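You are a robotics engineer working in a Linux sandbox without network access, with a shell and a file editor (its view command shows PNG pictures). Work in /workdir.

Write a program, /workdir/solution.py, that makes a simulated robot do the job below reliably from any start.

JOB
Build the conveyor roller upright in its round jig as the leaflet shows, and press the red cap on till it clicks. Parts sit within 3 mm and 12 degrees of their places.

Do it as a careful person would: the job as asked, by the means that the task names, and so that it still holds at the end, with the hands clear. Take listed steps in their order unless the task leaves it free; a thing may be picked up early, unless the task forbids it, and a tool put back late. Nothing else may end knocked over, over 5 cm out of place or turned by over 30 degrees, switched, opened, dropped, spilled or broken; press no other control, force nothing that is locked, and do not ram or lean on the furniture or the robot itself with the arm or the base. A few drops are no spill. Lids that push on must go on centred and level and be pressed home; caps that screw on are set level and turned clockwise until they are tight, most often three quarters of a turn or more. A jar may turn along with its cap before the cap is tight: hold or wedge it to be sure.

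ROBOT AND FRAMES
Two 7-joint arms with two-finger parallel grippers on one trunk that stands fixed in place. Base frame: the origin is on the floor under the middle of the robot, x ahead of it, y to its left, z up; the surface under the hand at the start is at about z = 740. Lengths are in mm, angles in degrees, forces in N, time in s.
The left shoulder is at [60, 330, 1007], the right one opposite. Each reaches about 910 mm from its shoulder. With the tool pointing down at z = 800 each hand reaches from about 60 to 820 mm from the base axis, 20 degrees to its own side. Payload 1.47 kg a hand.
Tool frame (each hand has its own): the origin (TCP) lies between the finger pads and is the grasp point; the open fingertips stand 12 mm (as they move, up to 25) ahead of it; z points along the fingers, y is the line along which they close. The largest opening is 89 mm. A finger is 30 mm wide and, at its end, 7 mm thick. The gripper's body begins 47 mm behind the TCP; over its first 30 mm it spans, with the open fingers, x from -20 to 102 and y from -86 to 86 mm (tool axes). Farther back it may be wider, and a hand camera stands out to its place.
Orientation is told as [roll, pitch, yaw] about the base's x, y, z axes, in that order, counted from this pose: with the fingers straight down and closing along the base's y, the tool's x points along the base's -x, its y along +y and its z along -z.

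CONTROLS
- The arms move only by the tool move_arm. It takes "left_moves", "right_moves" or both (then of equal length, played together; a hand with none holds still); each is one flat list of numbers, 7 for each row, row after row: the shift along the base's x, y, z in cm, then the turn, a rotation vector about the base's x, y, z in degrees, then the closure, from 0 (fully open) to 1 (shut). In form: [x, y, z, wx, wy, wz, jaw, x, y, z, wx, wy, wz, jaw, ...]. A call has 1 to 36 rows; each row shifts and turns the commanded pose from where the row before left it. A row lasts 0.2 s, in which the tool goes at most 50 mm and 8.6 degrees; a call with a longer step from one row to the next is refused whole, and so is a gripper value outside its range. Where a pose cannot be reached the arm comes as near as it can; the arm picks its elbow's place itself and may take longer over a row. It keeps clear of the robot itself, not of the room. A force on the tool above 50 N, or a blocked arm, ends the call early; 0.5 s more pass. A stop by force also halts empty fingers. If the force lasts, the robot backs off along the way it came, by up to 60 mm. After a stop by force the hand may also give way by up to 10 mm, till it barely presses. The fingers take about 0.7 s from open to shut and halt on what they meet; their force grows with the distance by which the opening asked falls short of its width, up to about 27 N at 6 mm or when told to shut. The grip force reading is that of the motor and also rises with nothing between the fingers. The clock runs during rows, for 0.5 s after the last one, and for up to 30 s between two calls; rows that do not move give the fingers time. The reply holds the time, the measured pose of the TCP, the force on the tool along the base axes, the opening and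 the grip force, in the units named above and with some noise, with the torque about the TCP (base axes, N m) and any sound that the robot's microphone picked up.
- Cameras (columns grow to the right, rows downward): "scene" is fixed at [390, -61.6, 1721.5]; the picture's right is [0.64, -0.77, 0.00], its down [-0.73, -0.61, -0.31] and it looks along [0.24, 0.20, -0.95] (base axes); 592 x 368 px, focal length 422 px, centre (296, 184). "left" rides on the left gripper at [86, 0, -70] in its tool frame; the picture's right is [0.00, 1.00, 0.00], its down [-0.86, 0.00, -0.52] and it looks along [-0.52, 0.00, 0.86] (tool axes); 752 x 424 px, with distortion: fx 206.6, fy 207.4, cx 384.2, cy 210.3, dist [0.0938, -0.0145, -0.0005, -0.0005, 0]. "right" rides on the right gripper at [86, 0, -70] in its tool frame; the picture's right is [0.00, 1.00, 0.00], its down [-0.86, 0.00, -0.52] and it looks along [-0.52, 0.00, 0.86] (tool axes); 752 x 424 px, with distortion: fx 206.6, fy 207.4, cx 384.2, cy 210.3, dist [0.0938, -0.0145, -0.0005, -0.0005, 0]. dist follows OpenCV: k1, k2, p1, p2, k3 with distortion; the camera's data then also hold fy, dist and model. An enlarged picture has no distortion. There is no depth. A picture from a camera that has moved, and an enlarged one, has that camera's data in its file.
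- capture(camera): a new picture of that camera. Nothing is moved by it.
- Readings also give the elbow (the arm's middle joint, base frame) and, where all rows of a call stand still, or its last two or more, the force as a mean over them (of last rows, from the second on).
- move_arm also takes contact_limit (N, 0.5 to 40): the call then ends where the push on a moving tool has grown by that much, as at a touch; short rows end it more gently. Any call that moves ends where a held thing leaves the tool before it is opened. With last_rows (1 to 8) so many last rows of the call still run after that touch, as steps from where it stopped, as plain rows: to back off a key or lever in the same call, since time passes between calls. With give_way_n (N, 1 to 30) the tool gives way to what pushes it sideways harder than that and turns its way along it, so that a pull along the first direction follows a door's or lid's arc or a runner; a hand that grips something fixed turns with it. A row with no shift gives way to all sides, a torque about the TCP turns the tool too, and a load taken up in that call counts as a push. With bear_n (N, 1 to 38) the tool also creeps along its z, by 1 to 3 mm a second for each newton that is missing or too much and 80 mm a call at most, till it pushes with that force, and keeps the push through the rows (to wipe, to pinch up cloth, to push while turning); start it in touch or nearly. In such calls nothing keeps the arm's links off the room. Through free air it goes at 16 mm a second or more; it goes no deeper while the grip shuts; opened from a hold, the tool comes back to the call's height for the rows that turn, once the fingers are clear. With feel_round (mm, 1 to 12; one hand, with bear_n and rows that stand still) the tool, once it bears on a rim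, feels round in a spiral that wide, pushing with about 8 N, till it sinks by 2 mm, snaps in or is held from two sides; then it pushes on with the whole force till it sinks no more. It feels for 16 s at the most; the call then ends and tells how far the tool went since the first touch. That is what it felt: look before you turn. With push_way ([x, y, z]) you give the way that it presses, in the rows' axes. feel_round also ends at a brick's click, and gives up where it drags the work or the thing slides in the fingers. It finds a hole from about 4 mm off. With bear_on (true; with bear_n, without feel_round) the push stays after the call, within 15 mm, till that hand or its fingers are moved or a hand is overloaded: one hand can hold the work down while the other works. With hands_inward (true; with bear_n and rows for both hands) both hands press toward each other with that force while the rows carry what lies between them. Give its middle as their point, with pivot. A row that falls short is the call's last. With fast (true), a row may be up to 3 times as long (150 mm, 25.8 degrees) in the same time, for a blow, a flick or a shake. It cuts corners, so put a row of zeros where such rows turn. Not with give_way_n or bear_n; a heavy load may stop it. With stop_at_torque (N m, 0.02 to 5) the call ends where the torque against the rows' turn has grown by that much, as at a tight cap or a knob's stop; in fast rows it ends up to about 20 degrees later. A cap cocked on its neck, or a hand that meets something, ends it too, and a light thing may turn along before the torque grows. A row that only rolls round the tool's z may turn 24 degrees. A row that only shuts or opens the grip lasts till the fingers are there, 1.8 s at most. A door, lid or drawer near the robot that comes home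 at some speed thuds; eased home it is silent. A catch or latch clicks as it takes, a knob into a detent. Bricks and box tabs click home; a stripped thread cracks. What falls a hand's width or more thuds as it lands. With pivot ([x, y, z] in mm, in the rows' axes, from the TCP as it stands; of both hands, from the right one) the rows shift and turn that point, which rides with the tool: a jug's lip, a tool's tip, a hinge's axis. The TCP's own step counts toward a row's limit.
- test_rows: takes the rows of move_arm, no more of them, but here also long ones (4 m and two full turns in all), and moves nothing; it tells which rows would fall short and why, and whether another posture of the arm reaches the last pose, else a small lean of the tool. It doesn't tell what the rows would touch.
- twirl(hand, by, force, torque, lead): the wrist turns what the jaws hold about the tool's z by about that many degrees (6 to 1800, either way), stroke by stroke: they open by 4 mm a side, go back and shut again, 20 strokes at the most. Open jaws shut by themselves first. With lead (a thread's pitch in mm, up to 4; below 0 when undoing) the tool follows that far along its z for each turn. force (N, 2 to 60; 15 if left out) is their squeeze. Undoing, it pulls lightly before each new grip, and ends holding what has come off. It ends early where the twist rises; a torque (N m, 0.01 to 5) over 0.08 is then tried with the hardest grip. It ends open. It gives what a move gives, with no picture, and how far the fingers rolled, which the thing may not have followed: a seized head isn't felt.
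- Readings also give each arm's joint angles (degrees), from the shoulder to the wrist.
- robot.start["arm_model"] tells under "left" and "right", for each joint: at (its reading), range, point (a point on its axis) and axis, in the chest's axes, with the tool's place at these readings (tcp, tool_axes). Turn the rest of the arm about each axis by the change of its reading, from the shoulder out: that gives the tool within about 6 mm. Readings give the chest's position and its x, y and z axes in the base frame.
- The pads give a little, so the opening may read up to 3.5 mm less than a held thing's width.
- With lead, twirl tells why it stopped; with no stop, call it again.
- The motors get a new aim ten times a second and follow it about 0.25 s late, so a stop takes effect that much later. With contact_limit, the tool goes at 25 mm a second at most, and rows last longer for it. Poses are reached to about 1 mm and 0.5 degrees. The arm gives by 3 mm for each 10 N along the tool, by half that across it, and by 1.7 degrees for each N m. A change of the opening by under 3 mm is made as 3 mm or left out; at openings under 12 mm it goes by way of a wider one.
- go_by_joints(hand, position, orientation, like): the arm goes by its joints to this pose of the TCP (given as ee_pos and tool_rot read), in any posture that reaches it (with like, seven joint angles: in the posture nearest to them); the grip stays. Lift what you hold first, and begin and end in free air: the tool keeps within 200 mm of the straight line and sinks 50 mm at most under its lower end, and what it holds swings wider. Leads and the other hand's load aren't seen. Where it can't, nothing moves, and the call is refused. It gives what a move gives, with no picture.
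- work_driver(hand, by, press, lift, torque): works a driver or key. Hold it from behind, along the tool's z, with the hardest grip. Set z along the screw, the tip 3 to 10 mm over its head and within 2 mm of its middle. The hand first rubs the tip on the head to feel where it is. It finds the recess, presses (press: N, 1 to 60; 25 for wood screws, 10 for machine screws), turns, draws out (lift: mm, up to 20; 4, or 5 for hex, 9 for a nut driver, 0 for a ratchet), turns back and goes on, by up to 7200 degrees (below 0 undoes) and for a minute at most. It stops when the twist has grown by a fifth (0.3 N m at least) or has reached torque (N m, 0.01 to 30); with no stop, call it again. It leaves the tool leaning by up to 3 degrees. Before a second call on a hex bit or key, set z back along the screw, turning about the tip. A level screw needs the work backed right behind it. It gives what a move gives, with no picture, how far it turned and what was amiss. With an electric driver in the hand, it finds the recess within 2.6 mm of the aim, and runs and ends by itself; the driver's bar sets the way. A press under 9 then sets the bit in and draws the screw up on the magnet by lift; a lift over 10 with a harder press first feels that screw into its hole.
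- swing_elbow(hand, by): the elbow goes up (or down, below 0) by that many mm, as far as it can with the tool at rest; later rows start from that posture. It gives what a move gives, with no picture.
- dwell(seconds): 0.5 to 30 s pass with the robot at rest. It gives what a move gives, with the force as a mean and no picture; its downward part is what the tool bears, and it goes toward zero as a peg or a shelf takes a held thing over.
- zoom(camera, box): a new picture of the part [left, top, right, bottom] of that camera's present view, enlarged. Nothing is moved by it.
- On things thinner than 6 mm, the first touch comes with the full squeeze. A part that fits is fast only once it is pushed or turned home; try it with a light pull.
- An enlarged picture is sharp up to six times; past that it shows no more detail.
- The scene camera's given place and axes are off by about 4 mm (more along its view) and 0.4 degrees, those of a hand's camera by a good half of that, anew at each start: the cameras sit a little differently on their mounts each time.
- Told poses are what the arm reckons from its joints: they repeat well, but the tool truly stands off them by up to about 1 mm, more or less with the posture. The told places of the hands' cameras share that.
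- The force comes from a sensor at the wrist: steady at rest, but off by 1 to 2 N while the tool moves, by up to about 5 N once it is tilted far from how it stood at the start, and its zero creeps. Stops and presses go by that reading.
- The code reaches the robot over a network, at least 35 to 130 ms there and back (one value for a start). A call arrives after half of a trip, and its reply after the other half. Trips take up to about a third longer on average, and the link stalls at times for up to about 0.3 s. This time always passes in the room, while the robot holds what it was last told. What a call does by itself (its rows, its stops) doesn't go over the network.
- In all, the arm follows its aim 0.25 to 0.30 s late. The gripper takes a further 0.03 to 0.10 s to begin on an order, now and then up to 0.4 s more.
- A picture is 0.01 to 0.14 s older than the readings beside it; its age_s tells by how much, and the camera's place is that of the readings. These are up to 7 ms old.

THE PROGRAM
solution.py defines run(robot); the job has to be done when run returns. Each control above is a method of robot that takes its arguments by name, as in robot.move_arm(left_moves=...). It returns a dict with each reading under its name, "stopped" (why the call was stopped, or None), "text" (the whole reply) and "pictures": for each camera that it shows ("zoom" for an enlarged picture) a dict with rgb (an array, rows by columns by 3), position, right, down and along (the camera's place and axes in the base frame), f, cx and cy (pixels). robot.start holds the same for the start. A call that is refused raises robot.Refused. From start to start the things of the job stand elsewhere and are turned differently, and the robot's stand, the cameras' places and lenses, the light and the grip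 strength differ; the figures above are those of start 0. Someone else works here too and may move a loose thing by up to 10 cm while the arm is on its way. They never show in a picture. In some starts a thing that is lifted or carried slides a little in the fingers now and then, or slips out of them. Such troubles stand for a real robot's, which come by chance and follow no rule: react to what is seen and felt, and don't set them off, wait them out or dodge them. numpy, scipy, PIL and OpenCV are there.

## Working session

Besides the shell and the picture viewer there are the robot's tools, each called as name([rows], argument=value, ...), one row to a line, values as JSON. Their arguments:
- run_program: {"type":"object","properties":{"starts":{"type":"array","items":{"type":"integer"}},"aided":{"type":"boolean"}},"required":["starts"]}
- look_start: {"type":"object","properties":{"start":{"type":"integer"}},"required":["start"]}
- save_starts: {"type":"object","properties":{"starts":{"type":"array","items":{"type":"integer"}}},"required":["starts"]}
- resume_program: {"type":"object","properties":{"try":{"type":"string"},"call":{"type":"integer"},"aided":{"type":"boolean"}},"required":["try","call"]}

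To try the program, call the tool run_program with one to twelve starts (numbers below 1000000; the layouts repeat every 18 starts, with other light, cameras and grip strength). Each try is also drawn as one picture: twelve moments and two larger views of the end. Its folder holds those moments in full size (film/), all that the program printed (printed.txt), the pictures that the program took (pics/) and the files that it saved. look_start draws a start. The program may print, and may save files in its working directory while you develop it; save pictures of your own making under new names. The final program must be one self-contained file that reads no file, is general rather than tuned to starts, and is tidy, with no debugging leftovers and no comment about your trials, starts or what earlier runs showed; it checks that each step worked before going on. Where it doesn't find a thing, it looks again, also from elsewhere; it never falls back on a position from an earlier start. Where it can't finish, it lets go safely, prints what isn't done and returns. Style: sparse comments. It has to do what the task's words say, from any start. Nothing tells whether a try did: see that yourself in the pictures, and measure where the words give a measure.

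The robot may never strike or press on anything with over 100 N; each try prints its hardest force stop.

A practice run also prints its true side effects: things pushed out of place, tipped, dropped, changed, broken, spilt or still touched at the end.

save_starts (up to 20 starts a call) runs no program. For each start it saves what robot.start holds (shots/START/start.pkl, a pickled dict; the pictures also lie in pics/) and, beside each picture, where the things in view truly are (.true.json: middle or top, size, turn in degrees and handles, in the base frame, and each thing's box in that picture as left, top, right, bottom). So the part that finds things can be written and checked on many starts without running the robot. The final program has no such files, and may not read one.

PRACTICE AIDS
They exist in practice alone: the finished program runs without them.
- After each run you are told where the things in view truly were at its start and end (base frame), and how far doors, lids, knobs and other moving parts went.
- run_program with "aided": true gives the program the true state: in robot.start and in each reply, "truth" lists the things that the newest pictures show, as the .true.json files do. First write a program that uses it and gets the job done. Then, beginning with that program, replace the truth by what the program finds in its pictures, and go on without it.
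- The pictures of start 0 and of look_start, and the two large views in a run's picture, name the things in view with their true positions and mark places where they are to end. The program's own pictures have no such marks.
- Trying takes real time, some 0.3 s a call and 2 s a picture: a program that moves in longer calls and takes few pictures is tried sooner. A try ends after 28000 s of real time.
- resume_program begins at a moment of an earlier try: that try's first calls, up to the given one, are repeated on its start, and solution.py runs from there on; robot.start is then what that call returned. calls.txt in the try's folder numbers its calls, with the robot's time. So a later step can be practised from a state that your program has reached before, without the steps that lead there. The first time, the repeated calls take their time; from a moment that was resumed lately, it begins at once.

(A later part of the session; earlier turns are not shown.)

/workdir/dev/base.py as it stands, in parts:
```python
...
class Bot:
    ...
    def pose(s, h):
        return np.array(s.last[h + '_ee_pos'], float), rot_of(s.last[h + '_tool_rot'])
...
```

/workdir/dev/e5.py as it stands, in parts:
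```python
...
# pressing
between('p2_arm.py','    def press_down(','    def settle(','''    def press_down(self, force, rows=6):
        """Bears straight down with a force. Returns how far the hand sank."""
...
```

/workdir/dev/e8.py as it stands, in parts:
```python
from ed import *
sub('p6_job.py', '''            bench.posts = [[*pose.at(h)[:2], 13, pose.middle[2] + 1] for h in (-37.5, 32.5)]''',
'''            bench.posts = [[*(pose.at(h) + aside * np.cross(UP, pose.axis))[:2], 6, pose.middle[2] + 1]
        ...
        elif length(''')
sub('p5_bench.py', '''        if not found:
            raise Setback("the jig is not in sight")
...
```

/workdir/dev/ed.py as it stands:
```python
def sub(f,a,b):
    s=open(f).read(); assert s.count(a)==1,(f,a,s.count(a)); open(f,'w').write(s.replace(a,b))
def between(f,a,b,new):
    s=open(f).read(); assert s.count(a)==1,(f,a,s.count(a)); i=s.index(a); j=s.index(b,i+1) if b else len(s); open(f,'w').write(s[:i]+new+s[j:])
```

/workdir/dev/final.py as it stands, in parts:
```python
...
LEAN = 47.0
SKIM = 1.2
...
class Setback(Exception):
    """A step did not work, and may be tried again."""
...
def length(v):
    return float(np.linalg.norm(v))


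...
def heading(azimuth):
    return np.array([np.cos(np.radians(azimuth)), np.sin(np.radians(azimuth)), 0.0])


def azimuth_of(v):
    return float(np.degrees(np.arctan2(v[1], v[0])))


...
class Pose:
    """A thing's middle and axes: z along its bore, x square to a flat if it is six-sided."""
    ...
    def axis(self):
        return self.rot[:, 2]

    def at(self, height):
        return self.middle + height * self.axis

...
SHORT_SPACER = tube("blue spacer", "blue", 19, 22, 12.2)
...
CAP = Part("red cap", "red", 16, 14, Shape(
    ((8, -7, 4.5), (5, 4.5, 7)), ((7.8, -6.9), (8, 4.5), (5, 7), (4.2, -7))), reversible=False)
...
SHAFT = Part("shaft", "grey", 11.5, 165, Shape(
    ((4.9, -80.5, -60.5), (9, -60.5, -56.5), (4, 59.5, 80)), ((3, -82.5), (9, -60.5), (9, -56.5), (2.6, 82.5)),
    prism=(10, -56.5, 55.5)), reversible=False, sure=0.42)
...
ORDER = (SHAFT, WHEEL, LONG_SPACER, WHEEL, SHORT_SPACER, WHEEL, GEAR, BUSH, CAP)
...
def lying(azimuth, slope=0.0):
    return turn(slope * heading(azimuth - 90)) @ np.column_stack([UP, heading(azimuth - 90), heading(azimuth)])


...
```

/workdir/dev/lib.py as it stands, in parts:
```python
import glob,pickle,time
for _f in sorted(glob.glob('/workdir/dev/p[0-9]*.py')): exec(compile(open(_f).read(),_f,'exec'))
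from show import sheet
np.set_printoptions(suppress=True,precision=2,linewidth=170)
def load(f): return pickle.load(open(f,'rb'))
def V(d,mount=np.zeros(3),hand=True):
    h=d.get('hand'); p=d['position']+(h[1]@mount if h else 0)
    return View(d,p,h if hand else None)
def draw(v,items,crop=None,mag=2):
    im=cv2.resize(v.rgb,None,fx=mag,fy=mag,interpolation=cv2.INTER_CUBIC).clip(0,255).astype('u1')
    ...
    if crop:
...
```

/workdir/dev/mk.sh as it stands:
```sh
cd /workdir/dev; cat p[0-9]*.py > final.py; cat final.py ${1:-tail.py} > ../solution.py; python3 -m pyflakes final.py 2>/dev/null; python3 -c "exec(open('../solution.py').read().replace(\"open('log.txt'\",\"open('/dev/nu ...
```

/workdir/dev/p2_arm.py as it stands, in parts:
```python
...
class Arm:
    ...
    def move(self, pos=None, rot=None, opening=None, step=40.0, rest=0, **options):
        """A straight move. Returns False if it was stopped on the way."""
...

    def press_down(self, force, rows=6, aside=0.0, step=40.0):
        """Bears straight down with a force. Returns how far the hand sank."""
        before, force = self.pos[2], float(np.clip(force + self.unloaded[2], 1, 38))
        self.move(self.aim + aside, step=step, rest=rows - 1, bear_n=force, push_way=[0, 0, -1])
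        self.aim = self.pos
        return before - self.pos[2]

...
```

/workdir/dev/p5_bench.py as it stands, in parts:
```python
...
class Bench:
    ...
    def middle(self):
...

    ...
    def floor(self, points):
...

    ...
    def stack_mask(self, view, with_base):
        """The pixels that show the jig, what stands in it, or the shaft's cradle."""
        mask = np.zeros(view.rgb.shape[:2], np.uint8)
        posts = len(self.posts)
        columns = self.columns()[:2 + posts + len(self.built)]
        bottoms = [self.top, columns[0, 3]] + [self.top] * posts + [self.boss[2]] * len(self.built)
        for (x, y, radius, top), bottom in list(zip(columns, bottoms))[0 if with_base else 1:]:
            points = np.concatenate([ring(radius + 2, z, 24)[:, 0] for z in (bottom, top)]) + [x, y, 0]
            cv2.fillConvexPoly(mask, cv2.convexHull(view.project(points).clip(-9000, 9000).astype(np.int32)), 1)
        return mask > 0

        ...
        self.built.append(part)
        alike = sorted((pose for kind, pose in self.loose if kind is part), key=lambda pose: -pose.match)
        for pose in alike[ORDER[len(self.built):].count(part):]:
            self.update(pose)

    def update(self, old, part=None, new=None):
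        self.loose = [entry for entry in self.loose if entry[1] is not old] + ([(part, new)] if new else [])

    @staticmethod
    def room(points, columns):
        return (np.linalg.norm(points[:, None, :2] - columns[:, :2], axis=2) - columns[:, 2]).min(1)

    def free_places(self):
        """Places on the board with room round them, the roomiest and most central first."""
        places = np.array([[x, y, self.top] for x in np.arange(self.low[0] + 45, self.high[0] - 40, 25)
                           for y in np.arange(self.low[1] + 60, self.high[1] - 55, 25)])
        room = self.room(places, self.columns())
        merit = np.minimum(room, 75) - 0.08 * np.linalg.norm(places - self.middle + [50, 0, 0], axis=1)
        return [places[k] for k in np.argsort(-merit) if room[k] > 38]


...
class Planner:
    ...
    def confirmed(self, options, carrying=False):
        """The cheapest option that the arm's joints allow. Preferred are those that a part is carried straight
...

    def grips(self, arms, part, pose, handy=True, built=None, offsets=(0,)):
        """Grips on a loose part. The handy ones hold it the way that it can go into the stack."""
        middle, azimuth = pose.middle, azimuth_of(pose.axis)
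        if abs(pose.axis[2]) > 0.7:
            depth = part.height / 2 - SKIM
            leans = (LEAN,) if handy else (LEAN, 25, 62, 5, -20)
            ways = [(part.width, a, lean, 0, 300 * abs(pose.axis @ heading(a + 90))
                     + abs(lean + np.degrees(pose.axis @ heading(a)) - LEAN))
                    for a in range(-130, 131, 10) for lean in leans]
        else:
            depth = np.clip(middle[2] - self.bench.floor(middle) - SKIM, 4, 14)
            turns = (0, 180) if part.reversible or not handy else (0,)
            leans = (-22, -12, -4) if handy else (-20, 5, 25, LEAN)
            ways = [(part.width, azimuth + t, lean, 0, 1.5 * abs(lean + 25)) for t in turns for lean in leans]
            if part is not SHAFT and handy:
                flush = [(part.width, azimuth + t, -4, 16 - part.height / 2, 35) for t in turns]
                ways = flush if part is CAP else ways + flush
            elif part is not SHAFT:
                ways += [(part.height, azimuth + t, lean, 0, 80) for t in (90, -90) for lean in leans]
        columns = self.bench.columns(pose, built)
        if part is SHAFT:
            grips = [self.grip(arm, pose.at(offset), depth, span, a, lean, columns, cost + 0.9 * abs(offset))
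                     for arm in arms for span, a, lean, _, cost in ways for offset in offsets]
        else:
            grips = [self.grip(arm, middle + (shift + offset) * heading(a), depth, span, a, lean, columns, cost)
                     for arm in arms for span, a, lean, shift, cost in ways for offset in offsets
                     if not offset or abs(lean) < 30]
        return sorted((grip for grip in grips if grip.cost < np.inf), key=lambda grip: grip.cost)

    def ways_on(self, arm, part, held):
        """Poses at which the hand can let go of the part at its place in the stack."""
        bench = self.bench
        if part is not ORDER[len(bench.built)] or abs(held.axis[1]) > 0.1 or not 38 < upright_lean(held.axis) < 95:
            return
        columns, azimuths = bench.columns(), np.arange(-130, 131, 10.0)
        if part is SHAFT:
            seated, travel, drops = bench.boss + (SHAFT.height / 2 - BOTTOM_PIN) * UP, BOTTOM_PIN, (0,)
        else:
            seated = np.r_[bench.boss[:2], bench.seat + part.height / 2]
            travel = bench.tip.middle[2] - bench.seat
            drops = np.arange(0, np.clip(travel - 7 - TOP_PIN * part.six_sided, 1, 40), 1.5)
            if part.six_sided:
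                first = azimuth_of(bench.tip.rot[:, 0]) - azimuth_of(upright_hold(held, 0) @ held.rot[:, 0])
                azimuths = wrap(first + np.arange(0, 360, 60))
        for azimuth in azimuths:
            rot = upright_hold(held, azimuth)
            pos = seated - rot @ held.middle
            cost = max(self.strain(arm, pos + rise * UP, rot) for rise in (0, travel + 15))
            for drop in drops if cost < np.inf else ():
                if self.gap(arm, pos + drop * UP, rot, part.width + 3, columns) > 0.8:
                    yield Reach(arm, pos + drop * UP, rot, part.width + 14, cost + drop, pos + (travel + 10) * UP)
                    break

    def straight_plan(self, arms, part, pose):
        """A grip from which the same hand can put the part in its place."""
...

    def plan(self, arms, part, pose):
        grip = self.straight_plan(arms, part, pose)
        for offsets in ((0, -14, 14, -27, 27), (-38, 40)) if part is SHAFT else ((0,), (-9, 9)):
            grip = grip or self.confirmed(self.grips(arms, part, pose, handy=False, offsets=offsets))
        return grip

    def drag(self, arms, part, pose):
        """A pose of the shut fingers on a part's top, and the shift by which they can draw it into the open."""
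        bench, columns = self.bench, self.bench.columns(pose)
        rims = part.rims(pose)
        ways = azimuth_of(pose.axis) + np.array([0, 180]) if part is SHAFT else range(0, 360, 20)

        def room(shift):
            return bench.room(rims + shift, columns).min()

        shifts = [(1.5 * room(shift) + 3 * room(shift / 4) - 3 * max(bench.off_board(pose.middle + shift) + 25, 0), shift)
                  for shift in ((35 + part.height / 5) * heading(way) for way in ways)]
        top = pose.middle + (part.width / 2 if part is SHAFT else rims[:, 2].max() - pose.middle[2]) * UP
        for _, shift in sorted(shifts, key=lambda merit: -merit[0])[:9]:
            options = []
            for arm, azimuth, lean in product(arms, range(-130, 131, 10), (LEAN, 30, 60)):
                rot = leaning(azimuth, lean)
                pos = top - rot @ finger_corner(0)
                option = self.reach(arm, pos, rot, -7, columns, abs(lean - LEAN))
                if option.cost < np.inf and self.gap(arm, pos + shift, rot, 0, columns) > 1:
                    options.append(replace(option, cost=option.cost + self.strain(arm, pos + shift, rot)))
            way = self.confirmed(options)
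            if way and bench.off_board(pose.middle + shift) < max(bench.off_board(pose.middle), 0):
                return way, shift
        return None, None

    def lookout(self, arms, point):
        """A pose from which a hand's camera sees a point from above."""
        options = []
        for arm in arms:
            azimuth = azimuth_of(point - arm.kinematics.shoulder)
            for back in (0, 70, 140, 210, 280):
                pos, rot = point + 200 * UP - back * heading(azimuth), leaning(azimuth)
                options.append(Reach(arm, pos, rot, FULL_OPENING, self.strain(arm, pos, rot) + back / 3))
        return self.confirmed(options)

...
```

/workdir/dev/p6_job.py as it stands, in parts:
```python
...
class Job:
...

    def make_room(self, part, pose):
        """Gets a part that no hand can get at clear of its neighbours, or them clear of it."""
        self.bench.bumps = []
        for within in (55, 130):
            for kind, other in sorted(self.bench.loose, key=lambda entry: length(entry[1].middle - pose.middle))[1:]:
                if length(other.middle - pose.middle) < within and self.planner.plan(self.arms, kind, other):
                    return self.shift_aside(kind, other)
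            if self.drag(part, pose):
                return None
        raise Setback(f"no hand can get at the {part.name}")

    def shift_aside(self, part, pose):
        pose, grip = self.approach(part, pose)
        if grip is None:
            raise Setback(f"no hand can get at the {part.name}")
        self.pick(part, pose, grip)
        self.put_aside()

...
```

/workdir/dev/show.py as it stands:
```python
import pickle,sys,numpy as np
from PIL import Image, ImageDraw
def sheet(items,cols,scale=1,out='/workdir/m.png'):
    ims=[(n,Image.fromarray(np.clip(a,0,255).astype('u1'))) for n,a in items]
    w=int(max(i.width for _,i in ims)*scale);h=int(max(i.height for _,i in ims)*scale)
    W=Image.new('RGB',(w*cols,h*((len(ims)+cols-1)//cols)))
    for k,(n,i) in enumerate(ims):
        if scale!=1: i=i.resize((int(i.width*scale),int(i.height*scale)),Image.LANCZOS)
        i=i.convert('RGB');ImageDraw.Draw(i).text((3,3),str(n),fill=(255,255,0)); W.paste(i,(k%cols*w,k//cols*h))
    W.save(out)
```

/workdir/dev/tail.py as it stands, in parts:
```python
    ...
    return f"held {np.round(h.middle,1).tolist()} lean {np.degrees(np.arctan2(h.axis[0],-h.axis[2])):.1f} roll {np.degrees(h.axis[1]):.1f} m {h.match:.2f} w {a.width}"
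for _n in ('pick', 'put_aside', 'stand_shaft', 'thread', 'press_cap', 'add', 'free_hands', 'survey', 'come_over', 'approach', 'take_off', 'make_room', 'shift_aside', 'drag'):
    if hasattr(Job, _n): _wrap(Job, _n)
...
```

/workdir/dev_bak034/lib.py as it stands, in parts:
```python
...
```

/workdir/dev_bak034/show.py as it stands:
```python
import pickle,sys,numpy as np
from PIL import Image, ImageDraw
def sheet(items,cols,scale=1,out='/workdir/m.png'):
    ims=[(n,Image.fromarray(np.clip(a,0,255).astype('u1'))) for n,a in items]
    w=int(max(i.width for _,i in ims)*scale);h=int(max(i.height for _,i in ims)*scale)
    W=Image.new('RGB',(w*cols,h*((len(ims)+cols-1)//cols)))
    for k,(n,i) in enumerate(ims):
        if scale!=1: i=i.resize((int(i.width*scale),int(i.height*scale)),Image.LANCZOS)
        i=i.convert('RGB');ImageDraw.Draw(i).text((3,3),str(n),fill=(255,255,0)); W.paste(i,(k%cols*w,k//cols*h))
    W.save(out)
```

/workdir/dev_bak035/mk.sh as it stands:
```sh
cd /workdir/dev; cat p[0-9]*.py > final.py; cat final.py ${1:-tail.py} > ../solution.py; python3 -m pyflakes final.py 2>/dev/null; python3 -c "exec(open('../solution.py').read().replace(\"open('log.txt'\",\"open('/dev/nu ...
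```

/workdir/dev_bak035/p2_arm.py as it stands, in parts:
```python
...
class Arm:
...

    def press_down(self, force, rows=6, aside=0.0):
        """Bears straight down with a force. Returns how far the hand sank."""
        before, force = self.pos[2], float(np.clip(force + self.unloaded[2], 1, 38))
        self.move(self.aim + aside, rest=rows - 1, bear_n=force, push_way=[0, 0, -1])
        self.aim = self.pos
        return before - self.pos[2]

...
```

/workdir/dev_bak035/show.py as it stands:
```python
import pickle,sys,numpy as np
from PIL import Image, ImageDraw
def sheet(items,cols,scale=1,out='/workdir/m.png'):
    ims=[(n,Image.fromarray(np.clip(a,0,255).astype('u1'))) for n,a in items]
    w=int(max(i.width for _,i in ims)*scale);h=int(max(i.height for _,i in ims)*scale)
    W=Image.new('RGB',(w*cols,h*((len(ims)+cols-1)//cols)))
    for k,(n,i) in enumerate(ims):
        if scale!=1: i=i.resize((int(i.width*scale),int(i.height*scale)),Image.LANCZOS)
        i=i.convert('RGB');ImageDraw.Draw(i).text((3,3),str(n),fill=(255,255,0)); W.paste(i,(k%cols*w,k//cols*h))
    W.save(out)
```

```bash
cd /workdir/runs; for s in 129 131; do grep -E 'DRAGGED|locate|!!|BUG' 037_start$s/log.txt | sed 's/Pose//; s/  */ /g' | cut -d' ' -f4- | cut -c1-120; done; grep -A14 -m1 ' drag ' 037_start129/log.txt | cut -c1-150
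```

```text
locate -> ([781.8, -130.5, 753.2] tilt 0.0@-179 spin 0.0 m 0.95) 
DRAGGED red cap from [781.8, -130.5, 753.2] to [746.3, -143.4, 753.2]
locate -> ([781.6, -130.5, 753.2] tilt 0.0@-38 spin 0.7 m 0.92) 
DRAGGED red cap from [781.6, -130.5, 753.2] to [817.1, -117.5, 753.2]
locate -> ([795.4, -125.0, 754.2] tilt 90.0@29 spin 59.2 m 0.50) 
locate -> ([577.8, -309.2, 753.2] tilt 0.0@-41 spin 0.0 m 0.91) 
DRAGGED yellow bush from [577.8, -309.2, 753.2] to [606.7, -333.5, 753.2]
locate -> ([577.0, -308.9, 753.2] tilt 7.8@-40 spin 0.2 m 0.83) 
DRAGGED yellow bush from [577.0, -308.9, 753.2] to [605.9, -333.2, 753.2]
locate -> ([578.3, -309.3, 753.2] tilt 0.0@-147 spin 60.0 m 0.73) 
locate -> ([792.9, -255.8, 757.2] tilt 0.0@-128 spin 0.0 m 0.79) 
DRAGGED blue spacer from [792.9, -255.8, 757.2] to [786.0, -294.6, 757.2]
locate -> ([790.2, -273.9, 755.7] tilt 90.0@70 spin 40.3 m 0.62) 
DRAGGED blue spacer from [790.2, -273.9, 755.7] to [783.4, -312.7, 755.7]
locate -> ([799.1, -281.5, 755.7] tilt 90.0@-153 spin 57.4 m 0.55) 
locate -> ([701.6, -32.5, 764.2] tilt 0.0@122 spin 60.0 m 0.81) 
DRAGGED white spacer from [701.6, -32.5, 764.2] to [709.0, -74.1, 764.2]
locate -> ([705.7, -52.0, 755.7] tilt 90.0@-79 spin 11.0 m 0.63) 
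DRAGGED white spacer from [705.7, -52.0, 755.7] to [698.3, -93.5, 755.7]
locate -> ([696.6, -55.1, 755.7] tilt 90.0@115 spin 24.9 m 0.76) 
locate -> ([599.8, -11.0, 760.2] tilt 90.0@-90 spin 0.2 m 0.30) 
locate -> ([569.8, 101.2, 751.9] tilt 90.0@-99 spin 50.6 m 0.33) 
DRAGGED shaft from [569.8, 101.2, 751.9] to [559.2, 34.0, 751.9]
locate -> ([568.8, 98.2, 760.2] tilt 90.1@-99 spin 52.7 m 0.47) 
DRAGGED shaft from [568.8, 98.2, 760.2] to [557.8, 31.1, 760.2]
locate -> ([567.6, 98.5, 760.2] tilt 90.1@-98 spin 54.1 m 0.45) 
locate -> ([549.4, -215.6, 753.1] tilt 0.0@-45 spin 60.0 m 0.92) 
DRAGGED red cap from [549.4, -215.6, 753.1] to [511.6, -215.6, 753.1]
locate -> ([549.9, -216.2, 753.1] tilt 0.0@-104 spin 0.3 m 0.89) 
DRAGGED red cap from [549.9, -216.2, 753.1] to [512.1, -216.2, 753.1]
locate -> ([549.7, -216.2, 753.1] tilt 0.0@109 spin 0.0 m 0.90) 
locate -> ([746.1, -42.8, 753.1] tilt 0.0@-95 spin 0.0 m 0.88) 
DRAGGED yellow bush from [746.1, -42.8, 753.1] to [710.6, -55.7, 753.1]
locate -> ([746.8, -42.6, 753.1] tilt 0.0@-83 spin 0.1 m 0.80) 
DRAGGED yellow bush from [746.8, -42.6, 753.1] to [711.3, -55.5, 753.1]
locate -> ([747.8, -42.6, 753.1] tilt 0.0@-136 spin 0.1 m 0.81) 
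locate -> ([714.7, -144.4, 757.1] tilt 0.0@-106 spin 0.0 m 0.72) 
DRAGGED blue spacer from [714.7, -144.4, 757.1] to [707.8, -183.2, 757.1]
locate -> ([711.3, -162.3, 755.6] tilt 90.0@81 spin 51.0 m 0.62) 
DRAGGED blue spacer from [711.3, -162.3, 755.6] to [731.0, -196.4, 755.6]
locate -> ([717.1, -164.7, 755.6] tilt 90.0@71 spin 40.9 m 0.78) 
locate -> ([512.5, -105.5, 764.1] tilt 0.0@65 spin 0.0 m 0.86) 
DRAGGED white spacer from [512.5, -105.5, 764.1] to [505.1, -147.0, 764.1]
locate -> ([510.6, -122.9, 755.6] tilt 90.0@-98 spin 51.6 m 0.62) 
DRAGGED white spacer from [510.6, -122.9, 755.6] to [503.2, -164.5, 755.6]
locate -> ([506.4, -122.5, 755.6] tilt 90.0@87 spin 56.6 m 0.57) 
locate -> ([550.1, -13.0, 760.1] tilt 90.0@-90 spin 1.1 m 0.31) 
locate -> ([564.8, -30.9, 760.1] tilt 89.9@-45 spin 42.1 m 0.40) 
DRAGGED shaft from [564.8, -30.9, 760.1] to [612.6, -79.3, 760.1]
locate -> ([567.3, -30.4, 760.0] tilt 90.0@-46 spin 45.6 m 0.54) 
DRAGGED shaft from [567.3, -30.4, 760.0] to [614.6, -79.3, 760.0]
locate -> ([568.6, -30.2, 760.2] tilt 90.0@-47 spin 44.3 m 0.55) 
  77.1   76  drag red cap Pose([781.8, -130.5, 753.2] tilt 0.0@-179 spin 0.0 m 0.95)
  77.1   76   come_over right [774.6, -129.2, 787.5] R [25.5, 51.2, -13.2, 84.6, -74.8, 12.4, 100.9]
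  80.2   78       #48 right [774.6, -129.3, 924.2] F [-0.4, 0.5, 0.3] w 88.7 None
  81.9   79      #49 right [774.5, -129.6, 837.2] F [0.02, 0.27, 0.23] w 88.7 None
  81.9   79   refine -> Pose([781.8, -130.7, 753.2] tilt 0.0@-164 spin 0.0 m 0.95) 
  83.8   81      #51 right [774.5, -129.7, 837.2] F [-0.09, 0.32, 0.53] w 0.0 None
  85.3   82      #52 right [774.4, -129.7, 802.5] F [-0.1, 0.27, 0.3] w 0.0 None
  89.8   87      #53 right [774.8, -128.9, 788.1] F [-0.1, 0.3, 0.9] w 0.0 stopped in row 19 (right hand): the force on the tool changed by as mu
  93.5   93      #54 right [739.8, -142.5, 773.8] F [-2.5, -0.59, 5.54] w 0.0 None
  95.0   95      #55 right [739.1, -142.6, 788.6] F [-0.6, -0.4, 0.6] w 0.0 None
  95.0   95  drag -> True 
  95.0   95  DRAGGED red cap from [781.8, -130.5, 753.2] to [746.3, -143.4, 753.2]
  95.0   95  approach red cap Pose([746.3, -143.4, 753.2] tilt 0.0@-179 spin 0.0 m 0.95)
  95.0   96   plan -> Reach(right [739.0, -142.0, 775.0] az 350 lean 47 cost 5) 
  95.0   96   come_over right [738.8, -142.1, 775.3] R [53.8, 58.1, -38.5, 102.1, 20.3, -7.6, 30.0]
```

```bash
cd /workdir/dev && cat > e9.py <<'EOF'
from ed import *
f='p2_arm.py'
sub(f,"    def press_down(self, force, rows=6, aside=0.0, step=40.0):","    def press_down(self, force, rows=6, aside=0.0):")
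sub(f,"self.move(self.aim + aside, step=step, rest=rows - 1,","self.move(self.aim + aside, rest=rows - 1,")
f='p5_bench.py'
between(f,'    def drag(','    def lookout(','')
between(f,'    @staticmethod\n    def room(','    def free_places(','')
sub(f,'''        room = self.room(places, self.columns())
''','''        columns = self.columns()
        room = (np.linalg.norm(places[:, None, :2] - columns[:, :2], axis=2) - columns[:, 2]).min(1)
''')
between(f,'    def grips(','    def ways_on(','''    def grips(self, arms, part, pose, handy=True, built=None, offsets=(0,), high=False):
        """Grips on a loose part. The handy ones hold it the way that it can go into the stack.
        High ones take only its upper half, and so reach over what is beside it."""
        azimuth = azimuth_of(pose.axis)
        if abs(pose.axis[2]) > 0.7:
            depth = part.height / 2 - SKIM
            leans = (LEAN,) if handy else (LEAN, 25, 62, 5, -20, -40)
            ways = [(part.width, a, lean, 0, 300 * abs(pose.axis @ heading(a + 90))
                     + abs(lean + np.degrees(pose.axis @ heading(a)) - LEAN))
                    for a in range(-130, 131, 10) for lean in leans]
        else:
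            depth = np.clip(pose.middle[2] - self.bench.floor(pose.middle) - SKIM, 4, 14)
            turns = (0, 180) if part.reversible or not handy else (0,)
            leans = (-22, -12, -4) if handy else (-20, 5, 25, LEAN) + (62, -40) * high
            ways = [(part.width, azimuth + t, lean, 0, 1.5 * abs(lean + 25)) for t in turns for lean in leans]
            if part is not SHAFT and handy:
                flush = [(part.width, azimuth + t, -4, 16 - part.height / 2, 35) for t in turns]
                ways = flush if part is CAP else ways + flush
            elif part is not SHAFT:
                ways += [(part.height, azimuth + t, lean, 0, 80) for t in (90, -90) for lean in leans]
        columns, depth = self.bench.columns(pose, built), 2.5 if high else depth
        grips = []
        for arm, (span, a, lean, shift, cost), offset in product(arms, ways, offsets):
            if part is SHAFT:
                grips.append(self.grip(arm, pose.at(offset), depth, span, a, lean, columns, cost + 0.9 * abs(offset)))
            elif abs(lean) < 30 or abs(offset) < 5:
                grips.append(self.grip(arm, pose.middle + (shift + offset) * heading(a), depth, span, a, lean, columns, cost))
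        return sorted((grip for grip in grips if grip.cost < np.inf), key=lambda grip: grip.cost)

''')
between(f,'    def plan(','    def lookout(','''    def plan(self, arms, part, pose):
        grip = self.straight_plan(arms, part, pose)
        choices = (((0, -14, 14, -27, 27), False), ((-38, 40, 50), False)) if part is SHAFT else (
            ((0,), False), ((-9, 9), False), ((0, -2), True))
        for offsets, high in choices:
            grip = grip or self.confirmed(self.grips(arms, part, pose, handy=False, offsets=offsets, high=high))
        return grip

''')
f='p6_job.py'
between(f,"    def drag(","    def shift_aside(",'''    def make_room(self, part, pose):
        """Moves the nearest loose neighbour of a part that no hand can get at."""
        self.bench.bumps = []
        for kind, other in sorted(self.bench.loose, key=lambda entry: length(entry[1].middle - pose.middle))[1:]:
            if length(other.middle - pose.middle) < 130 and self.planner.plan(self.arms, kind, other):
                return self.shift_aside(kind, other)
        raise Setback(f"no hand can get at the {part.name}")

''')
EOF
python3 e9.py; cat > t_drag.py <<'EOF'
from lib import *
import sys
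class R: start=load('/workdir/shots/0/start.pkl')
job=Job(R); b=job.bench
b.low=np.array([525.,-360]); b.high=np.array([825.,340]); b.jig=Pose(np.array([679,47,766.5])); b.tip=Pose(np.array([679,47,930.]))
b.built=list(ORDER[:8])
for part,rot,z in ((CAP,lambda az:np.eye(3),753),(CAP,lambda az:lying(40),754),(CAP,lambda az:lying(az+90),754),(SHORT_SPACER,lambda az:lying(az+90),755.5)):
  for r in (45.3+part.width/2,58,63,70,85):
    row=[]
    for az in range(0,360,30):
        p=Pose(np.r_[(b.jig.middle+r*heading(az))[:2],z],rot(az)); b.loose=[(part,p)]
        g=job.planner.plan(job.arms,part,p)
        row.append('g%3d'%g.cost if g else ' -- ')
    print(r,*row,flush=True)
EOF
python3 t_drag.py
```

```text
53.3  --   --   --  g124 g 89 g 88 g 60 g 88 g 77 g115  --   -- 
58  --   --   --  g122 g 86 g 86 g 58 g 86 g 75 g113  --   -- 
63  --   --  g172 g109 g 73 g 76 g 46 g 75 g 61 g 99 g169  -- 
70  --  g140 g140 g 83 g 46 g 56 g 32 g 53 g 48 g 72 g142 g132
85 g126 g 60 g 37 g 33 g 21 g 10 g  8 g 12 g 18 g 27 g 36 g 51
53.3  --   --   --   --   --   --   --   --   --   --   --   -- 
58  --   --   --   --  g132  --   --  g180  --   --   --   -- 
63  --   --   --   --  g112 g234  --  g118 g135  --   --   -- 
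70  --   --  g164 g125 g121 g130 g100 g129 g174 g179  --   -- 
85  --  g141 g102 g 73 g 98 g 95 g 77 g 87 g 92 g108 g153  -- 
53.3  --   --   --  g191 g155 g155 g127 g155 g144 g182  --   -- 
58  --   --  g204 g188 g133 g218 g105 g214 g206 g196  --   -- 
63  --   --  g181 g185 g149 g152 g122 g152 g139 g176  --   -- 
70  --   --  g191 g170 g134 g136 g106 g136 g123 g161  --   -- 
85 g248 g176 g179 g145 g111 g112 g 83 g112 g100 g138 g179 g167
54.8  --   --  g203 g187 g140 g217 g112 g214 g205 g196  --   -- 
58  --   --  g189 g172 g125 g202 g 97 g198 g190 g180  --   -- 
63  --   --   --  g178 g142 g145 g114 g145 g131 g169  --   -- 
70  --   --  g176 g158 g132 g134 g104 g134 g121 g159  --   -- 
85 g252 g181 g184 g144 g111 g112 g 83 g112 g100 g138 g184 g172
```

```bash
cd /workdir/dev && sed -i "s/, 'drag')/)/" tail.py taildrop.py tailshaft.py; sh mk.sh taildrop.py; (time timeout 550 python3 t_layouts.py 5 6) 2>&1 | tail -12 | cut -c1-200
```

```text
straight 6 nopass 0 relay 0 bulge [16.   34.43 35.14] time [0.24 0.27 0.29] j6>0 0.6666666666666666

real	0m2.528s
user	0m2.694s
sys	0m0.034s
```

run_program(starts=[112,128,114,110,126,130], aided=true)

```text
start 112: the program ran to its end; ended at 1010 s after 586 calls; force stops 0; side effects: none; picture: runs/038_start112/film.png
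truly, at the start (base frame, mm): round roller jig middle [649.0, -244.0, 766.0], turned -118.0 degrees; six-sided roller shaft middle [650.0, 39.0, 767.0], turned -35.0 degrees; black conveyor wheel middle [579.0, 78.0, 753.0], turned -10.0 degrees; long white spacer middle [795.0, -255.0, 764.0], turned 76.0 degrees; black conveyor wheel middle [740.0, 222.0, 753.0], turned -56.0 degrees; short blue spacer middle [598.0, -20.0, 757.0], turned -30.0 degrees; black conveyor wheel middle [567.0, 198.0, 751.0], turned 160.0 degrees; orange drive gear middle [599.0, -120.0, 754.0], turned 80.0 degrees; yellow bearing bush middle [842.0, -195.0, 753.0], turned -17.0 degrees; red retaining cap middle [718.0, 71.0, 753.0], turned 30.0 degrees; roller kit board middle [725.0, 40.0, 754.0], turned -90.0 degrees
truly, at the end (base frame, mm): round roller jig middle [649.0, -244.0, 766.0], turned -118.0 degrees; six-sided roller shaft middle [649.0, -244.0, 847.0], turned -70.0 degrees; black conveyor wheel middle [649.0, -244.0, 798.0], turned -9.0 degrees; long white spacer middle [650.0, -244.0, 823.0], turned 26.0 degrees; black conveyor wheel middle [650.0, -244.0, 884.0], turned -131.0 degrees; short blue spacer middle [650.0, -244.0, 866.0], turned -154.0 degrees; black conveyor wheel middle [649.0, -244.0, 848.0], turned 109.0 degrees; orange drive gear middle [650.0, -244.0, 899.0], turned 50.0 degrees; yellow bearing bush middle [649.0, -244.0, 914.0], turned -7.0 degrees; red retaining cap middle [649.0, -244.0, 929.0], turned -82.0 degrees
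Setback: dropped on purpose.
Setback: the blue spacer is not in its place.
Setback: dropped on purpose.
Setback: dropped on purpose.
Setback: dropped on purpose.

start 128: the program ran to its end; ended at 849 s after 516 calls; force stops 0; side effects: none; picture: runs/038_start128/film.png
truly, at the start (base frame, mm): round roller jig middle [679.0, 67.0, 766.0], turned 150.0 degrees; six-sided roller shaft middle [550.0, -11.0, 767.0], turned -107.0 degrees; black conveyor wheel middle [634.0, 265.0, 753.0], turned 154.0 degrees; long white spacer middle [706.0, -176.0, 764.0], turned -70.0 degrees; black conveyor wheel middle [548.0, 245.0, 753.0], turned 122.0 degrees; short blue spacer middle [736.0, -221.0, 757.0], turned -56.0 degrees; black conveyor wheel middle [494.0, 65.0, 753.0], turned 15.0 degrees; orange drive gear middle [464.0, -11.0, 751.0], turned -11.0 degrees; yellow bearing bush middle [670.0, -112.0, 753.0], turned -38.0 degrees; red retaining cap middle [718.0, -128.0, 753.0], turned -153.0 degrees; roller kit board middle [625.0, -10.0, 754.0], turned -90.0 degrees
truly, at the end (base frame, mm): round roller jig middle [679.0, 67.0, 766.0], turned 150.0 degrees; six-sided roller shaft middle [679.0, 67.0, 847.0], turned 0.0 degrees; black conveyor wheel middle [679.0, 67.0, 848.0], turned 120.0 degrees; long white spacer middle [680.0, 67.0, 823.0], turned -111.0 degrees; black conveyor wheel middle [680.0, 67.0, 884.0], turned 118.0 degrees; short blue spacer middle [679.0, 67.0, 866.0], turned 135.0 degrees; black conveyor wheel middle [679.0, 67.0, 798.0], turned 0.0 degrees; orange drive gear middle [680.0, 67.0, 899.0], turned -6.0 degrees; yellow bearing bush middle [680.0, 67.0, 914.0], turned -28.0 degrees; red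 retaining cap middle [679.0, 67.0, 929.0], turned -129.0 degrees
Setback: dropped on purpose.
Setback: dropped on purpose.
Setback: dropped on purpose.
Setback: dropped on purpose.

start 114: the program ran to its end; ended at 1182 s after 816 calls; force stops 0; side effects: none; picture: runs/038_start114/film.png
truly, at the start (base frame, mm): round roller jig middle [664.0, 53.0, 766.0], turned -66.0 degrees; six-sided roller shaft middle [550.0, -11.0, 767.0], turned -100.0 degrees; black conveyor wheel middle [673.0, 177.0, 753.0], turned -7.0 degrees; long white spacer middle [718.0, -93.0, 764.0], turned 88.0 degrees; black conveyor wheel middle [550.0, 259.0, 753.0], turned 7.0 degrees; short blue spacer middle [639.0, -179.0, 757.0], turned 113.0 degrees; black conveyor wheel middle [493.0, -44.0, 753.0], turned -140.0 degrees; orange drive gear middle [478.0, -228.0, 754.0], turned 116.0 degrees; yellow bearing bush middle [495.0, -168.0, 753.0], turned 83.0 degrees; red retaining cap middle [577.0, -223.0, 753.0], turned 162.0 degrees; roller kit board middle [625.0, -10.0, 754.0], turned -90.0 degrees
truly, at the end (base frame, mm): round roller jig middle [664.0, 53.0, 766.0], turned -66.0 degrees; six-sided roller shaft middle [664.0, 53.0, 847.0], turned -1.0 degrees; black conveyor wheel middle [664.0, 53.0, 798.0], turned 58.0 degrees; long white spacer middle [664.0, 53.0, 823.0], turned 99.0 degrees; black conveyor wheel middle [664.0, 53.0, 884.0], turned -3.0 degrees; short blue spacer middle [665.0, 53.0, 866.0], turned 65.0 degrees; black conveyor wheel middle [664.0, 53.0, 848.0], turned -121.0 degrees; orange drive gear middle [664.0, 53.0, 899.0], turned 178.0 degrees; yellow bearing bush middle [495.0, -168.0, 753.0], turned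 83.0 degrees; red retaining cap middle [577.0, -223.0, 753.0], turned 162.0 degrees
Setback: dropped on purpose.
Setback: dropped on purpose.
Setback: the fingers missed the yellow bush.
Setback: the fingers missed the yellow bush.
Setback: the fingers missed the yellow bush.
Setback: the left arm finds no way to [ 488. -167. 1012.].
Setback: the left arm finds no way to [ 488. -165. 1012.].
Setback: the fingers missed the yellow bush.
Setback: the fingers missed the yellow bush.
Setback: the left arm finds no way to [ 488. -166. 1012.].
Setback: the fingers missed the yellow bush.
Setback: the fingers missed the yellow bush.
Not done: yellow bush, red cap.

start 110: the program ran to its end; ended at 1375 s after 821 calls; force stops 0; side effects: none; picture: runs/038_start110/film.png
truly, at the start (base frame, mm): round roller jig middle [679.0, 67.0, 766.0], turned 150.0 degrees; six-sided roller shaft middle [550.0, -10.0, 767.0], turned -107.0 degrees; black conveyor wheel middle [634.0, 265.0, 753.0], turned 154.0 degrees; long white spacer middle [706.0, -176.0, 764.0], turned -70.0 degrees; black conveyor wheel middle [548.0, 245.0, 753.0], turned 122.0 degrees; short blue spacer middle [736.0, -221.0, 757.0], turned -56.0 degrees; black conveyor wheel middle [494.0, 65.0, 753.0], turned 15.0 degrees; orange drive gear middle [464.0, -11.0, 751.0], turned -11.0 degrees; yellow bearing bush middle [670.0, -112.0, 753.0], turned -38.0 degrees; red retaining cap middle [718.0, -128.0, 753.0], turned -153.0 degrees
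truly, at the end (base frame, mm): round roller jig middle [679.0, 67.0, 766.0], turned 150.0 degrees; six-sided roller shaft middle [679.0, 67.0, 847.0], turned 0.0 degrees; black conveyor wheel middle [679.0, 67.0, 848.0], turned 119.0 degrees; long white spacer middle [679.0, 68.0, 823.0], turned -4.0 degrees; black conveyor wheel middle [679.0, 67.0, 884.0], turned 118.0 degrees; short blue spacer middle [679.0, 68.0, 866.0], turned -52.0 degrees; black conveyor wheel middle [679.0, 67.0, 798.0], turned 60.0 degrees; orange drive gear middle [679.0, 67.0, 899.0], turned -62.0 degrees; yellow bearing bush middle [679.0, 67.0, 914.0], turned -72.0 degrees; red retaining cap middle [679.0, 67.0, 929.0], turned 1.0 degrees
Setback: dropped on purpose.
Setback: the white spacer is not in its place.
Setback: dropped on purpose.
Setback: dropped on purpose.
Setback: the right hand was stopped: stopped in row 8 (right hand): the held thing left the tool; the commanded pose is now the measured one.
Setback: the left hand was stopped: stopped in row 6 (left hand): the held thing left the tool; the commanded pose is now the measured one.
Setback: the red cap is no longer under the hand.
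Setback: the red cap is no longer under the hand.
Setback: the red cap is no longer under the hand.
Setback: the red cap is no longer under the hand.
Setback: the red cap is no longer under the hand.
Setback: the red cap is no longer under the hand.
Setback: the left hand was stopped: stopped in row 7 (left hand): the held thing left the tool; the commanded pose is now the measured one.

start 126: the program ran to its end; ended at 1096 s after 622 calls; force stops 0; side effects: none; picture: runs/038_start126/film.png
truly, at the start (base frame, mm): round roller jig middle [709.0, 32.0, 766.0], turned -38.0 degrees; six-sided roller shaft middle [600.0, -10.0, 767.0], turned -100.0 degrees; black conveyor wheel middle [588.0, 185.0, 753.0], turned 178.0 degrees; long white spacer middle [561.0, 131.0, 764.0], turned -30.0 degrees; black conveyor wheel middle [668.0, 326.0, 753.0], turned -9.0 degrees; short blue spacer middle [560.0, -2.0, 757.0], turned -66.0 degrees; black conveyor wheel middle [724.0, 240.0, 753.0], turned -76.0 degrees; orange drive gear middle [698.0, -197.0, 754.0], turned -39.0 degrees; yellow bearing bush middle [643.0, -101.0, 753.0], turned 134.0 degrees; red retaining cap middle [541.0, -271.0, 753.0], turned -119.0 degrees; plate cassette middle [140.0, 610.0, 979.0], turned -90.0 degrees
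truly, at the end (base frame, mm): round roller jig middle [709.0, 32.0, 766.0], turned -38.0 degrees; six-sided roller shaft middle [709.0, 32.0, 847.0], turned -1.0 degrees; black conveyor wheel middle [709.0, 32.0, 798.0], turned -123.0 degrees; long white spacer middle [710.0, 32.0, 823.0], turned -58.0 degrees; black conveyor wheel middle [710.0, 32.0, 884.0], turned -62.0 degrees; short blue spacer middle [710.0, 32.0, 866.0], turned 86.0 degrees; black conveyor wheel middle [709.0, 32.0, 848.0], turned -61.0 degrees; orange drive gear middle [710.0, 32.0, 899.0], turned -1.0 degrees; yellow bearing bush middle [710.0, 32.0, 914.0], turned 144.0 degrees; red retaining cap middle [709.0, 32.0, 929.0], turned -111.0 degrees; plate cassette middle [140.0, 610.0, 979.0], turned -90.0 degrees
Setback: the fingers missed the shaft.
Setback: the fingers missed the shaft.
Setback: dropped on purpose.
Setback: dropped on purpose.
Setback: dropped on purpose.
Setback: the left hand was stopped: stopped in row 6 (left hand): the held thing left the tool; the commanded pose is now the measured one.
Setback: dropped on purpose.

start 130: the program ran to its end; ended at 775 s after 457 calls; force stops 0; side effects: none; picture: runs/038_start130/film.png
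truly, at the start (base frame, mm): round roller jig middle [649.0, -244.0, 766.0], turned -118.0 degrees; six-sided roller shaft middle [650.0, 39.0, 767.0], turned -35.0 degrees; black conveyor wheel middle [579.0, 78.0, 753.0], turned -10.0 degrees; long white spacer middle [795.0, -255.0, 764.0], turned 76.0 degrees; black conveyor wheel middle [740.0, 222.0, 753.0], turned -56.0 degrees; short blue spacer middle [598.0, -20.0, 757.0], turned -30.0 degrees; black conveyor wheel middle [567.0, 198.0, 751.0], turned 160.0 degrees; orange drive gear middle [599.0, -120.0, 754.0], turned 80.0 degrees; yellow bearing bush middle [842.0, -195.0, 753.0], turned -17.0 degrees; red retaining cap middle [718.0, 71.0, 753.0], turned 30.0 degrees; roller kit board middle [725.0, 40.0, 754.0], turned -90.0 degrees
truly, at the end (base frame, mm): round roller jig middle [649.0, -244.0, 766.0], turned -118.0 degrees; six-sided roller shaft middle [649.0, -244.0, 847.0], turned -73.0 degrees; black conveyor wheel middle [650.0, -244.0, 798.0], turned -73.0 degrees; long white spacer middle [649.0, -244.0, 823.0], turned 26.0 degrees; black conveyor wheel middle [649.0, -244.0, 884.0], turned -132.0 degrees; short blue spacer middle [650.0, -244.0, 866.0], turned -59.0 degrees; black conveyor wheel middle [649.0, -244.0, 848.0], turned 105.0 degrees; orange drive gear middle [649.0, -244.0, 899.0], turned 50.0 degrees; yellow bearing bush middle [649.0, -244.0, 914.0], turned 5.0 degrees; red retaining cap middle [649.0, -244.0, 929.0], turned 39.0 degrees; plate cassette middle [190.0, 660.0, 979.0], turned -90.0 degrees
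Setback: dropped on purpose.
Setback: dropped on purpose.
```

```bash
cd /workdir/dev && grep -v -P '^\t' ../runs/038_start114/log.txt | awk '/add yellow/{f=1} f' | sed 's/Pose//; s/  */ /g' | grep -v -E 'measure_jig|come_over .* R$|approach' | cut -c1-230 | head -42; echo; grep -v -P '^\t' ../runs/038_start126/log.txt | sed 's/Pose//; s/  */ /g' | grep -v -E 'measure_jig|come_over .* R$|approach' | cut -c1-200 | sed -n 4,28p
```

```text
 649.0 826 add yellow bush False
 649.0 826 plan -> Reach(left [494.0, -159.0, 776.0] az 280 lean 47 cost 34) 
 649.0 826 come_over left [494.1, -159.5, 775.7] R [37.4, 53.7, -9.2, 90.1, -87.1, -38.9, 54.7]
 655.9 832 locate -> ([494.3, -167.7, 753.5] tilt 0.0@36 spin 0.0 m 0.87) 
 655.9 832 plan -> Reach(left [487.0, -165.0, 776.0] az 340 lean 47 cost 13) 
 655.9 832 come_over left [487.1, -165.1, 775.7] R [61.2, 52.0, 7.0, 93.6, 83.6, -36.1, -51.4]
 655.9 833 refused go_by_joints it found no way there; nothing moved [ 487. -165. 1012.] [ 49. 37. 25. 71. 118. -53. -105.]
 662.7 837 refused go_by_joints it found no way there; nothing moved [ 487. -165. 1012.] [ 49. 37. 25. 71. 118. -53. -105.]
 669.4 842 refused go_by_joints it found no way there; nothing moved [ 563. -141. 1080.] [ 49. 38. 20. 70. 99. -53. -88.]
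 669.4 842 refused go_by_joints it found no way there; nothing moved [ 547. -146. 1062.] [ 49. 38. 21. 71. 103. -53. -92.]
 669.4 843 refused go_by_joints it found no way there; nothing moved [ 528. -152. 1044.] [ 49. 37. 22. 71. 108. -53. -96.]
 669.4 843 refused go_by_joints it found no way there; nothing moved [ 509. -158. 1027.] [ 49. 37. 24. 71. 113. -53. -101.]
 669.4 843 refused go_by_joints it found no way there; nothing moved [ 487. -165. 1012.] [ 49. 37. 25. 71. 118. -53. -105.]
 671.6 844 pick yellow bush ([494.3, -167.7, 753.5] tilt 0.0@36 spin 0.0 m 0.87) Reach(left [487.0, -165.0, 776.0] az 340 lean 47 cost 13)
 673.3 846 refine -> ([494.3, -167.9, 753.5] tilt 0.0@-8 spin 0.0 m 0.88) 
 682.9 853 pick !! Setback('the fingers missed the yellow bush') 
 682.9 853 free_hands
 687.0 856 survey
 699.9 869 take_stock -> board [472.2, -359.4] [775.6, 337.7] 746.5
 699.9 869 add yellow bush True
 708.2 879 plan -> Reach(left [487.0, -165.0, 776.0] az 340 lean 47 cost 32) 
 708.2 879 come_over left [487.5, -165.0, 775.7] R [61.2, 52.0, 7.0, 93.6, 83.6, -36.1, -51.5]
 712.3 882 refused go_by_joints it found no way there; nothing moved [ 487. -165. 1012.] [ 49. 37. 25. 71. 118. -53. -105.]
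 717.0 885 refused go_by_joints it found no way there; nothing moved [ 487. -165. 1012.] [ 49. 37. 25. 71. 118. -53. -105.]
 726.8 892 refused go_by_joints it found no way there; nothing moved [ 487. -165. 1012.] [ 49. 37. 25. 71. 118. -53. -105.]
 729.0 895 locate -> ([494.2, -167.8, 753.5] tilt 0.0@16 spin 0.0 m 0.86) 
 729.0 896 plan -> Reach(left [487.0, -165.0, 776.0] az 340 lean 47 cost 14) 
 729.0 896 pick yellow bush ([494.2, -167.8, 753.5] tilt 0.0@16 spin 0.0 m 0.86) Reach(left [487.0, -165.0, 776.0] az 340 lean 47 cost 14)
 731.5 898 refine -> ([494.3, -167.8, 753.5] tilt 0.0@-97 spin 0.0 m 0.88) 
 744.6 907 pick !! Setback('the fingers missed the yellow bush') 
 744.6 907 free_hands
 748.7 910 survey
 759.0 920 take_stock -> board [471.9, -359.2] [776.1, 336.9] 746.5
 759.0 920 add yellow bush True
 768.2 929 plan -> Reach(left [489.0, -166.0, 776.0] az 340 lean 47 cost 16) 
 768.2 929 come_over left [488.7, -165.5, 775.7] R [61.1, 52.2, 7.1, 93.2, 83.9, -36.0, -51.9]
 771.7 932 refused go_by_joints it found no way there; nothing moved [ 489. -166. 1012.] [ 49. 38. 25. 70. 118. -53. -105.]
 776.2 935 refused go_by_joints it found no way there; nothing moved [ 489. -166. 1012.] [ 49. 38. 25. 70. 118. -53. -105.]
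 786.1 943 refused go_by_joints it found no way there; nothing moved [ 489. -166. 1012.] [ 49. 38. 25. 70. 118. -53. -105.]
 788.3 945 locate -> ([494.1, -167.9, 753.5] tilt 0.0@50 spin 0.0 m 0.86) 
 788.3 946 plan -> Reach(left [487.0, -165.0, 776.0] az 340 lean 47 cost 14) 
 788.3 946 pick yellow bush ([494.1, -167.9, 753.5] tilt 0.0@50 spin 0.0 m 0.86) Reach(left [487.0, -165.0, 776.0] az 340 lean 47 cost 14)

 56.3 116 take_stock -> board [523.8, -359.3] [828.4, 341.6] 744.9
 56.3 118 add shaft False
 56.3 118 come_over left [601.0, -8.9, 959.2] R [32.1, 14.1, -0.0, 124.7, -0.0, -5.8, 0.0]
 93.1 146 locate -> ([598.7, -8.1, 758.9] tilt 90.0@-93 spin 56.2 m 0.24) 
 93.1 147 plan -> Reach(right [598.0, -29.0, 775.0] az 87 lean -20 cost 77) 
 93.1 147 come_over right [597.7, -29.4, 774.7] R [36.5, 51.6, -2.7, 71.7, -14.5, 69.7, -45.9]
 103.7 154 pick shaft ([598.7, -8.1, 758.9] tilt 90.0@-93 spin 56.2 m 0.24) Reach(right [598.0, -29.0, 775.0] az 87 lean -20 cost 77)
 106.3 164 refine -> ([599.5, -9.7, 765.9] tilt 90.0@-90 spin 5.2 m 0.32) 
 124.1 188 pick !! Setback('the fingers missed the shaft') 
 124.1 188 free_hands
 128.2 192 survey
 141.4 217 take_stock -> board [524.5, -359.7] [828.1, 342.0] 744.9
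 141.4 217 add shaft True
 162.5 234 come_over left [599.7, -7.5, 958.9] R [32.1, 13.8, -0.0, 125.1, -0.0, -5.9, 0.0]
 169.8 245 locate -> ([601.5, 11.7, 758.8] tilt 90.0@-90 spin 1.7 m 0.27) 
 169.8 245 plan -> Reach(left [602.0, -5.0, 774.0] az 270 lean -12 cost 106) 
 169.8 245 come_over left [601.6, -5.5, 773.6] R [35.9, 51.5, -1.3, 71.8, -9.7, 64.0, -49.9]
 177.4 250 pick shaft ([601.5, 11.7, 758.8] tilt 90.0@-90 spin 1.7 m 0.27) Reach(left [602.0, -5.0, 774.0] az 270 lean -12 cost 106)
 180.0 261 refine -> ([600.8, -9.7, 766.4] tilt 90.0@-90 spin 58.0 m 0.39) 
 198.7 281 pick !! Setback('the fingers missed the shaft') 
 198.7 281 free_hands
 202.8 285 survey
 211.6 306 take_stock -> board [524.3, -359.5] [828.0, 341.0] 744.9
 211.6 306 add shaft True
 231.0 320 come_over left [600.6, -4.9, 958.9] R [31.8, 13.7, -0.0, 125.3, -0.0, -6.0, 0.0]
```

```bash
cd /workdir/dev && grep -v -P '^\t' ../runs/038_start126/log.txt | sed 's/Pose//; s/  */ /g' | grep -v -E 'come_over .* R$|approach' | cut -c1-200 | sed -n '1,3p;29,42p'; ls ../runs/038_start126 ../runs/038_start126/film | head -30; awk '$2>100 && $2<126' ../runs/038_start126/calls.txt | cut -c1-100; cat > t_prop2.py <<'EOF'
from lib import *
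ims=[]
vs=load(f'/workdir/runs/038_start126/views.pkl')
for n in (2,3,6,7,8,14):
        v=V(vs[n]); im=v.rgb.astype('u1').copy(); cv2.putText(im,f'{n} t{vs[n]["t"]}',(10,40),0,1.2,(255,0,255),2); ims.append(cv2.resize(im,(564,318)))
cv2.imwrite('/workdir/dev/o.png',np.vstack([np.hstack(ims[i:i+3]) for i in (0,3)])[...,::-1])
EOF
python3 t_prop2.py
```

```text
 20.8 17 calibrate -> [[-2.4, 0.2, 5.8], [0.0, 0.0, 0.0]]
 30.8 25 calibrate -> [[-2.4, 0.2, 5.8], [5.3, 2.7, -3.0]]
 30.8 25 survey
 211.6 306 add shaft True
 226.8 316 measure_jig -> ([708.8, 31.9, 765.4] tilt 0.0@0 spin 0.0 m 0.80) v17
 231.0 320 measure_jig -> ([709.3, 31.5, 765.4] tilt 0.0@0 spin 0.0 m 0.78) v18
 231.0 320 come_over left [600.6, -4.9, 958.9] R [31.8, 13.7, -0.0, 125.3, -0.0, -6.0, 0.0]
 238.3 331 locate -> ([601.3, -8.2, 758.9] tilt 90.0@-90 spin 0.2 m 0.34) 
 238.3 332 plan -> Reach(left [601.0, -9.0, 772.0] az 270 lean -4 cost 68) 
 238.3 332 come_over left [601.3, -9.1, 772.1] R [33.6, 47.7, -0.8, 79.2, -3.4, 55.3, -54.6]
 246.1 336 pick shaft ([601.3, -8.2, 758.9] tilt 90.0@-90 spin 0.2 m 0.34) Reach(left [601.0, -9.0, 772.0] az 270 lean -4 cost 68)
 248.7 347 refine -> ([601.3, -9.4, 766.4] tilt 90.0@-90 spin 12.5 m 0.46) 
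 268.8 362 pick -> ([601.3, -9.4, 766.4] tilt 90.0@-90 spin 12.5 m 0.46) 
 268.8 368 look_in_hand -> view21 held [1.1, 0.0, 12.5] lean 86.2 roll 0.0 m 0.59 w 11.2
 268.8 368 way_on -> Reach(left [697.0, 32.0, 846.0] az 360 lean 86 cost 1) 
 268.8 368 stand_shaft Reach(left [697.0, 32.0, 846.0] az 360 lean 86 cost 1)
 275.5 375 measure_jig -> ([711.6, 31.8, 765.4] tilt 0.0@0 spin 0.0 m 0.57) v22
../runs/038_start126:
calls.txt
film
film.png
log.txt
pics
printed.txt
solution.py
views.pkl

../runs/038_start126/film:
00_0s.png
01_23s.png
02_89s.png
03_123s.png
04_190s.png
05_258s.png
06_364s.png
07_452s.png
08_621s.png
09_772s.png
10_1009s.png
11_1096s.png
48 100.5 s go_by_joints
49 103.7 s go_by_joints
50 104.5 s move_arm
51 106.3 s move_arm
52 106.4 s zoom
53 115.5 s move_arm
54 116.7 s move_arm
55 119.6 s move_arm
56 121.4 s move_arm
57 122.6 s move_arm
58 124.1 s move_arm
59 125.3 s move_arm
```

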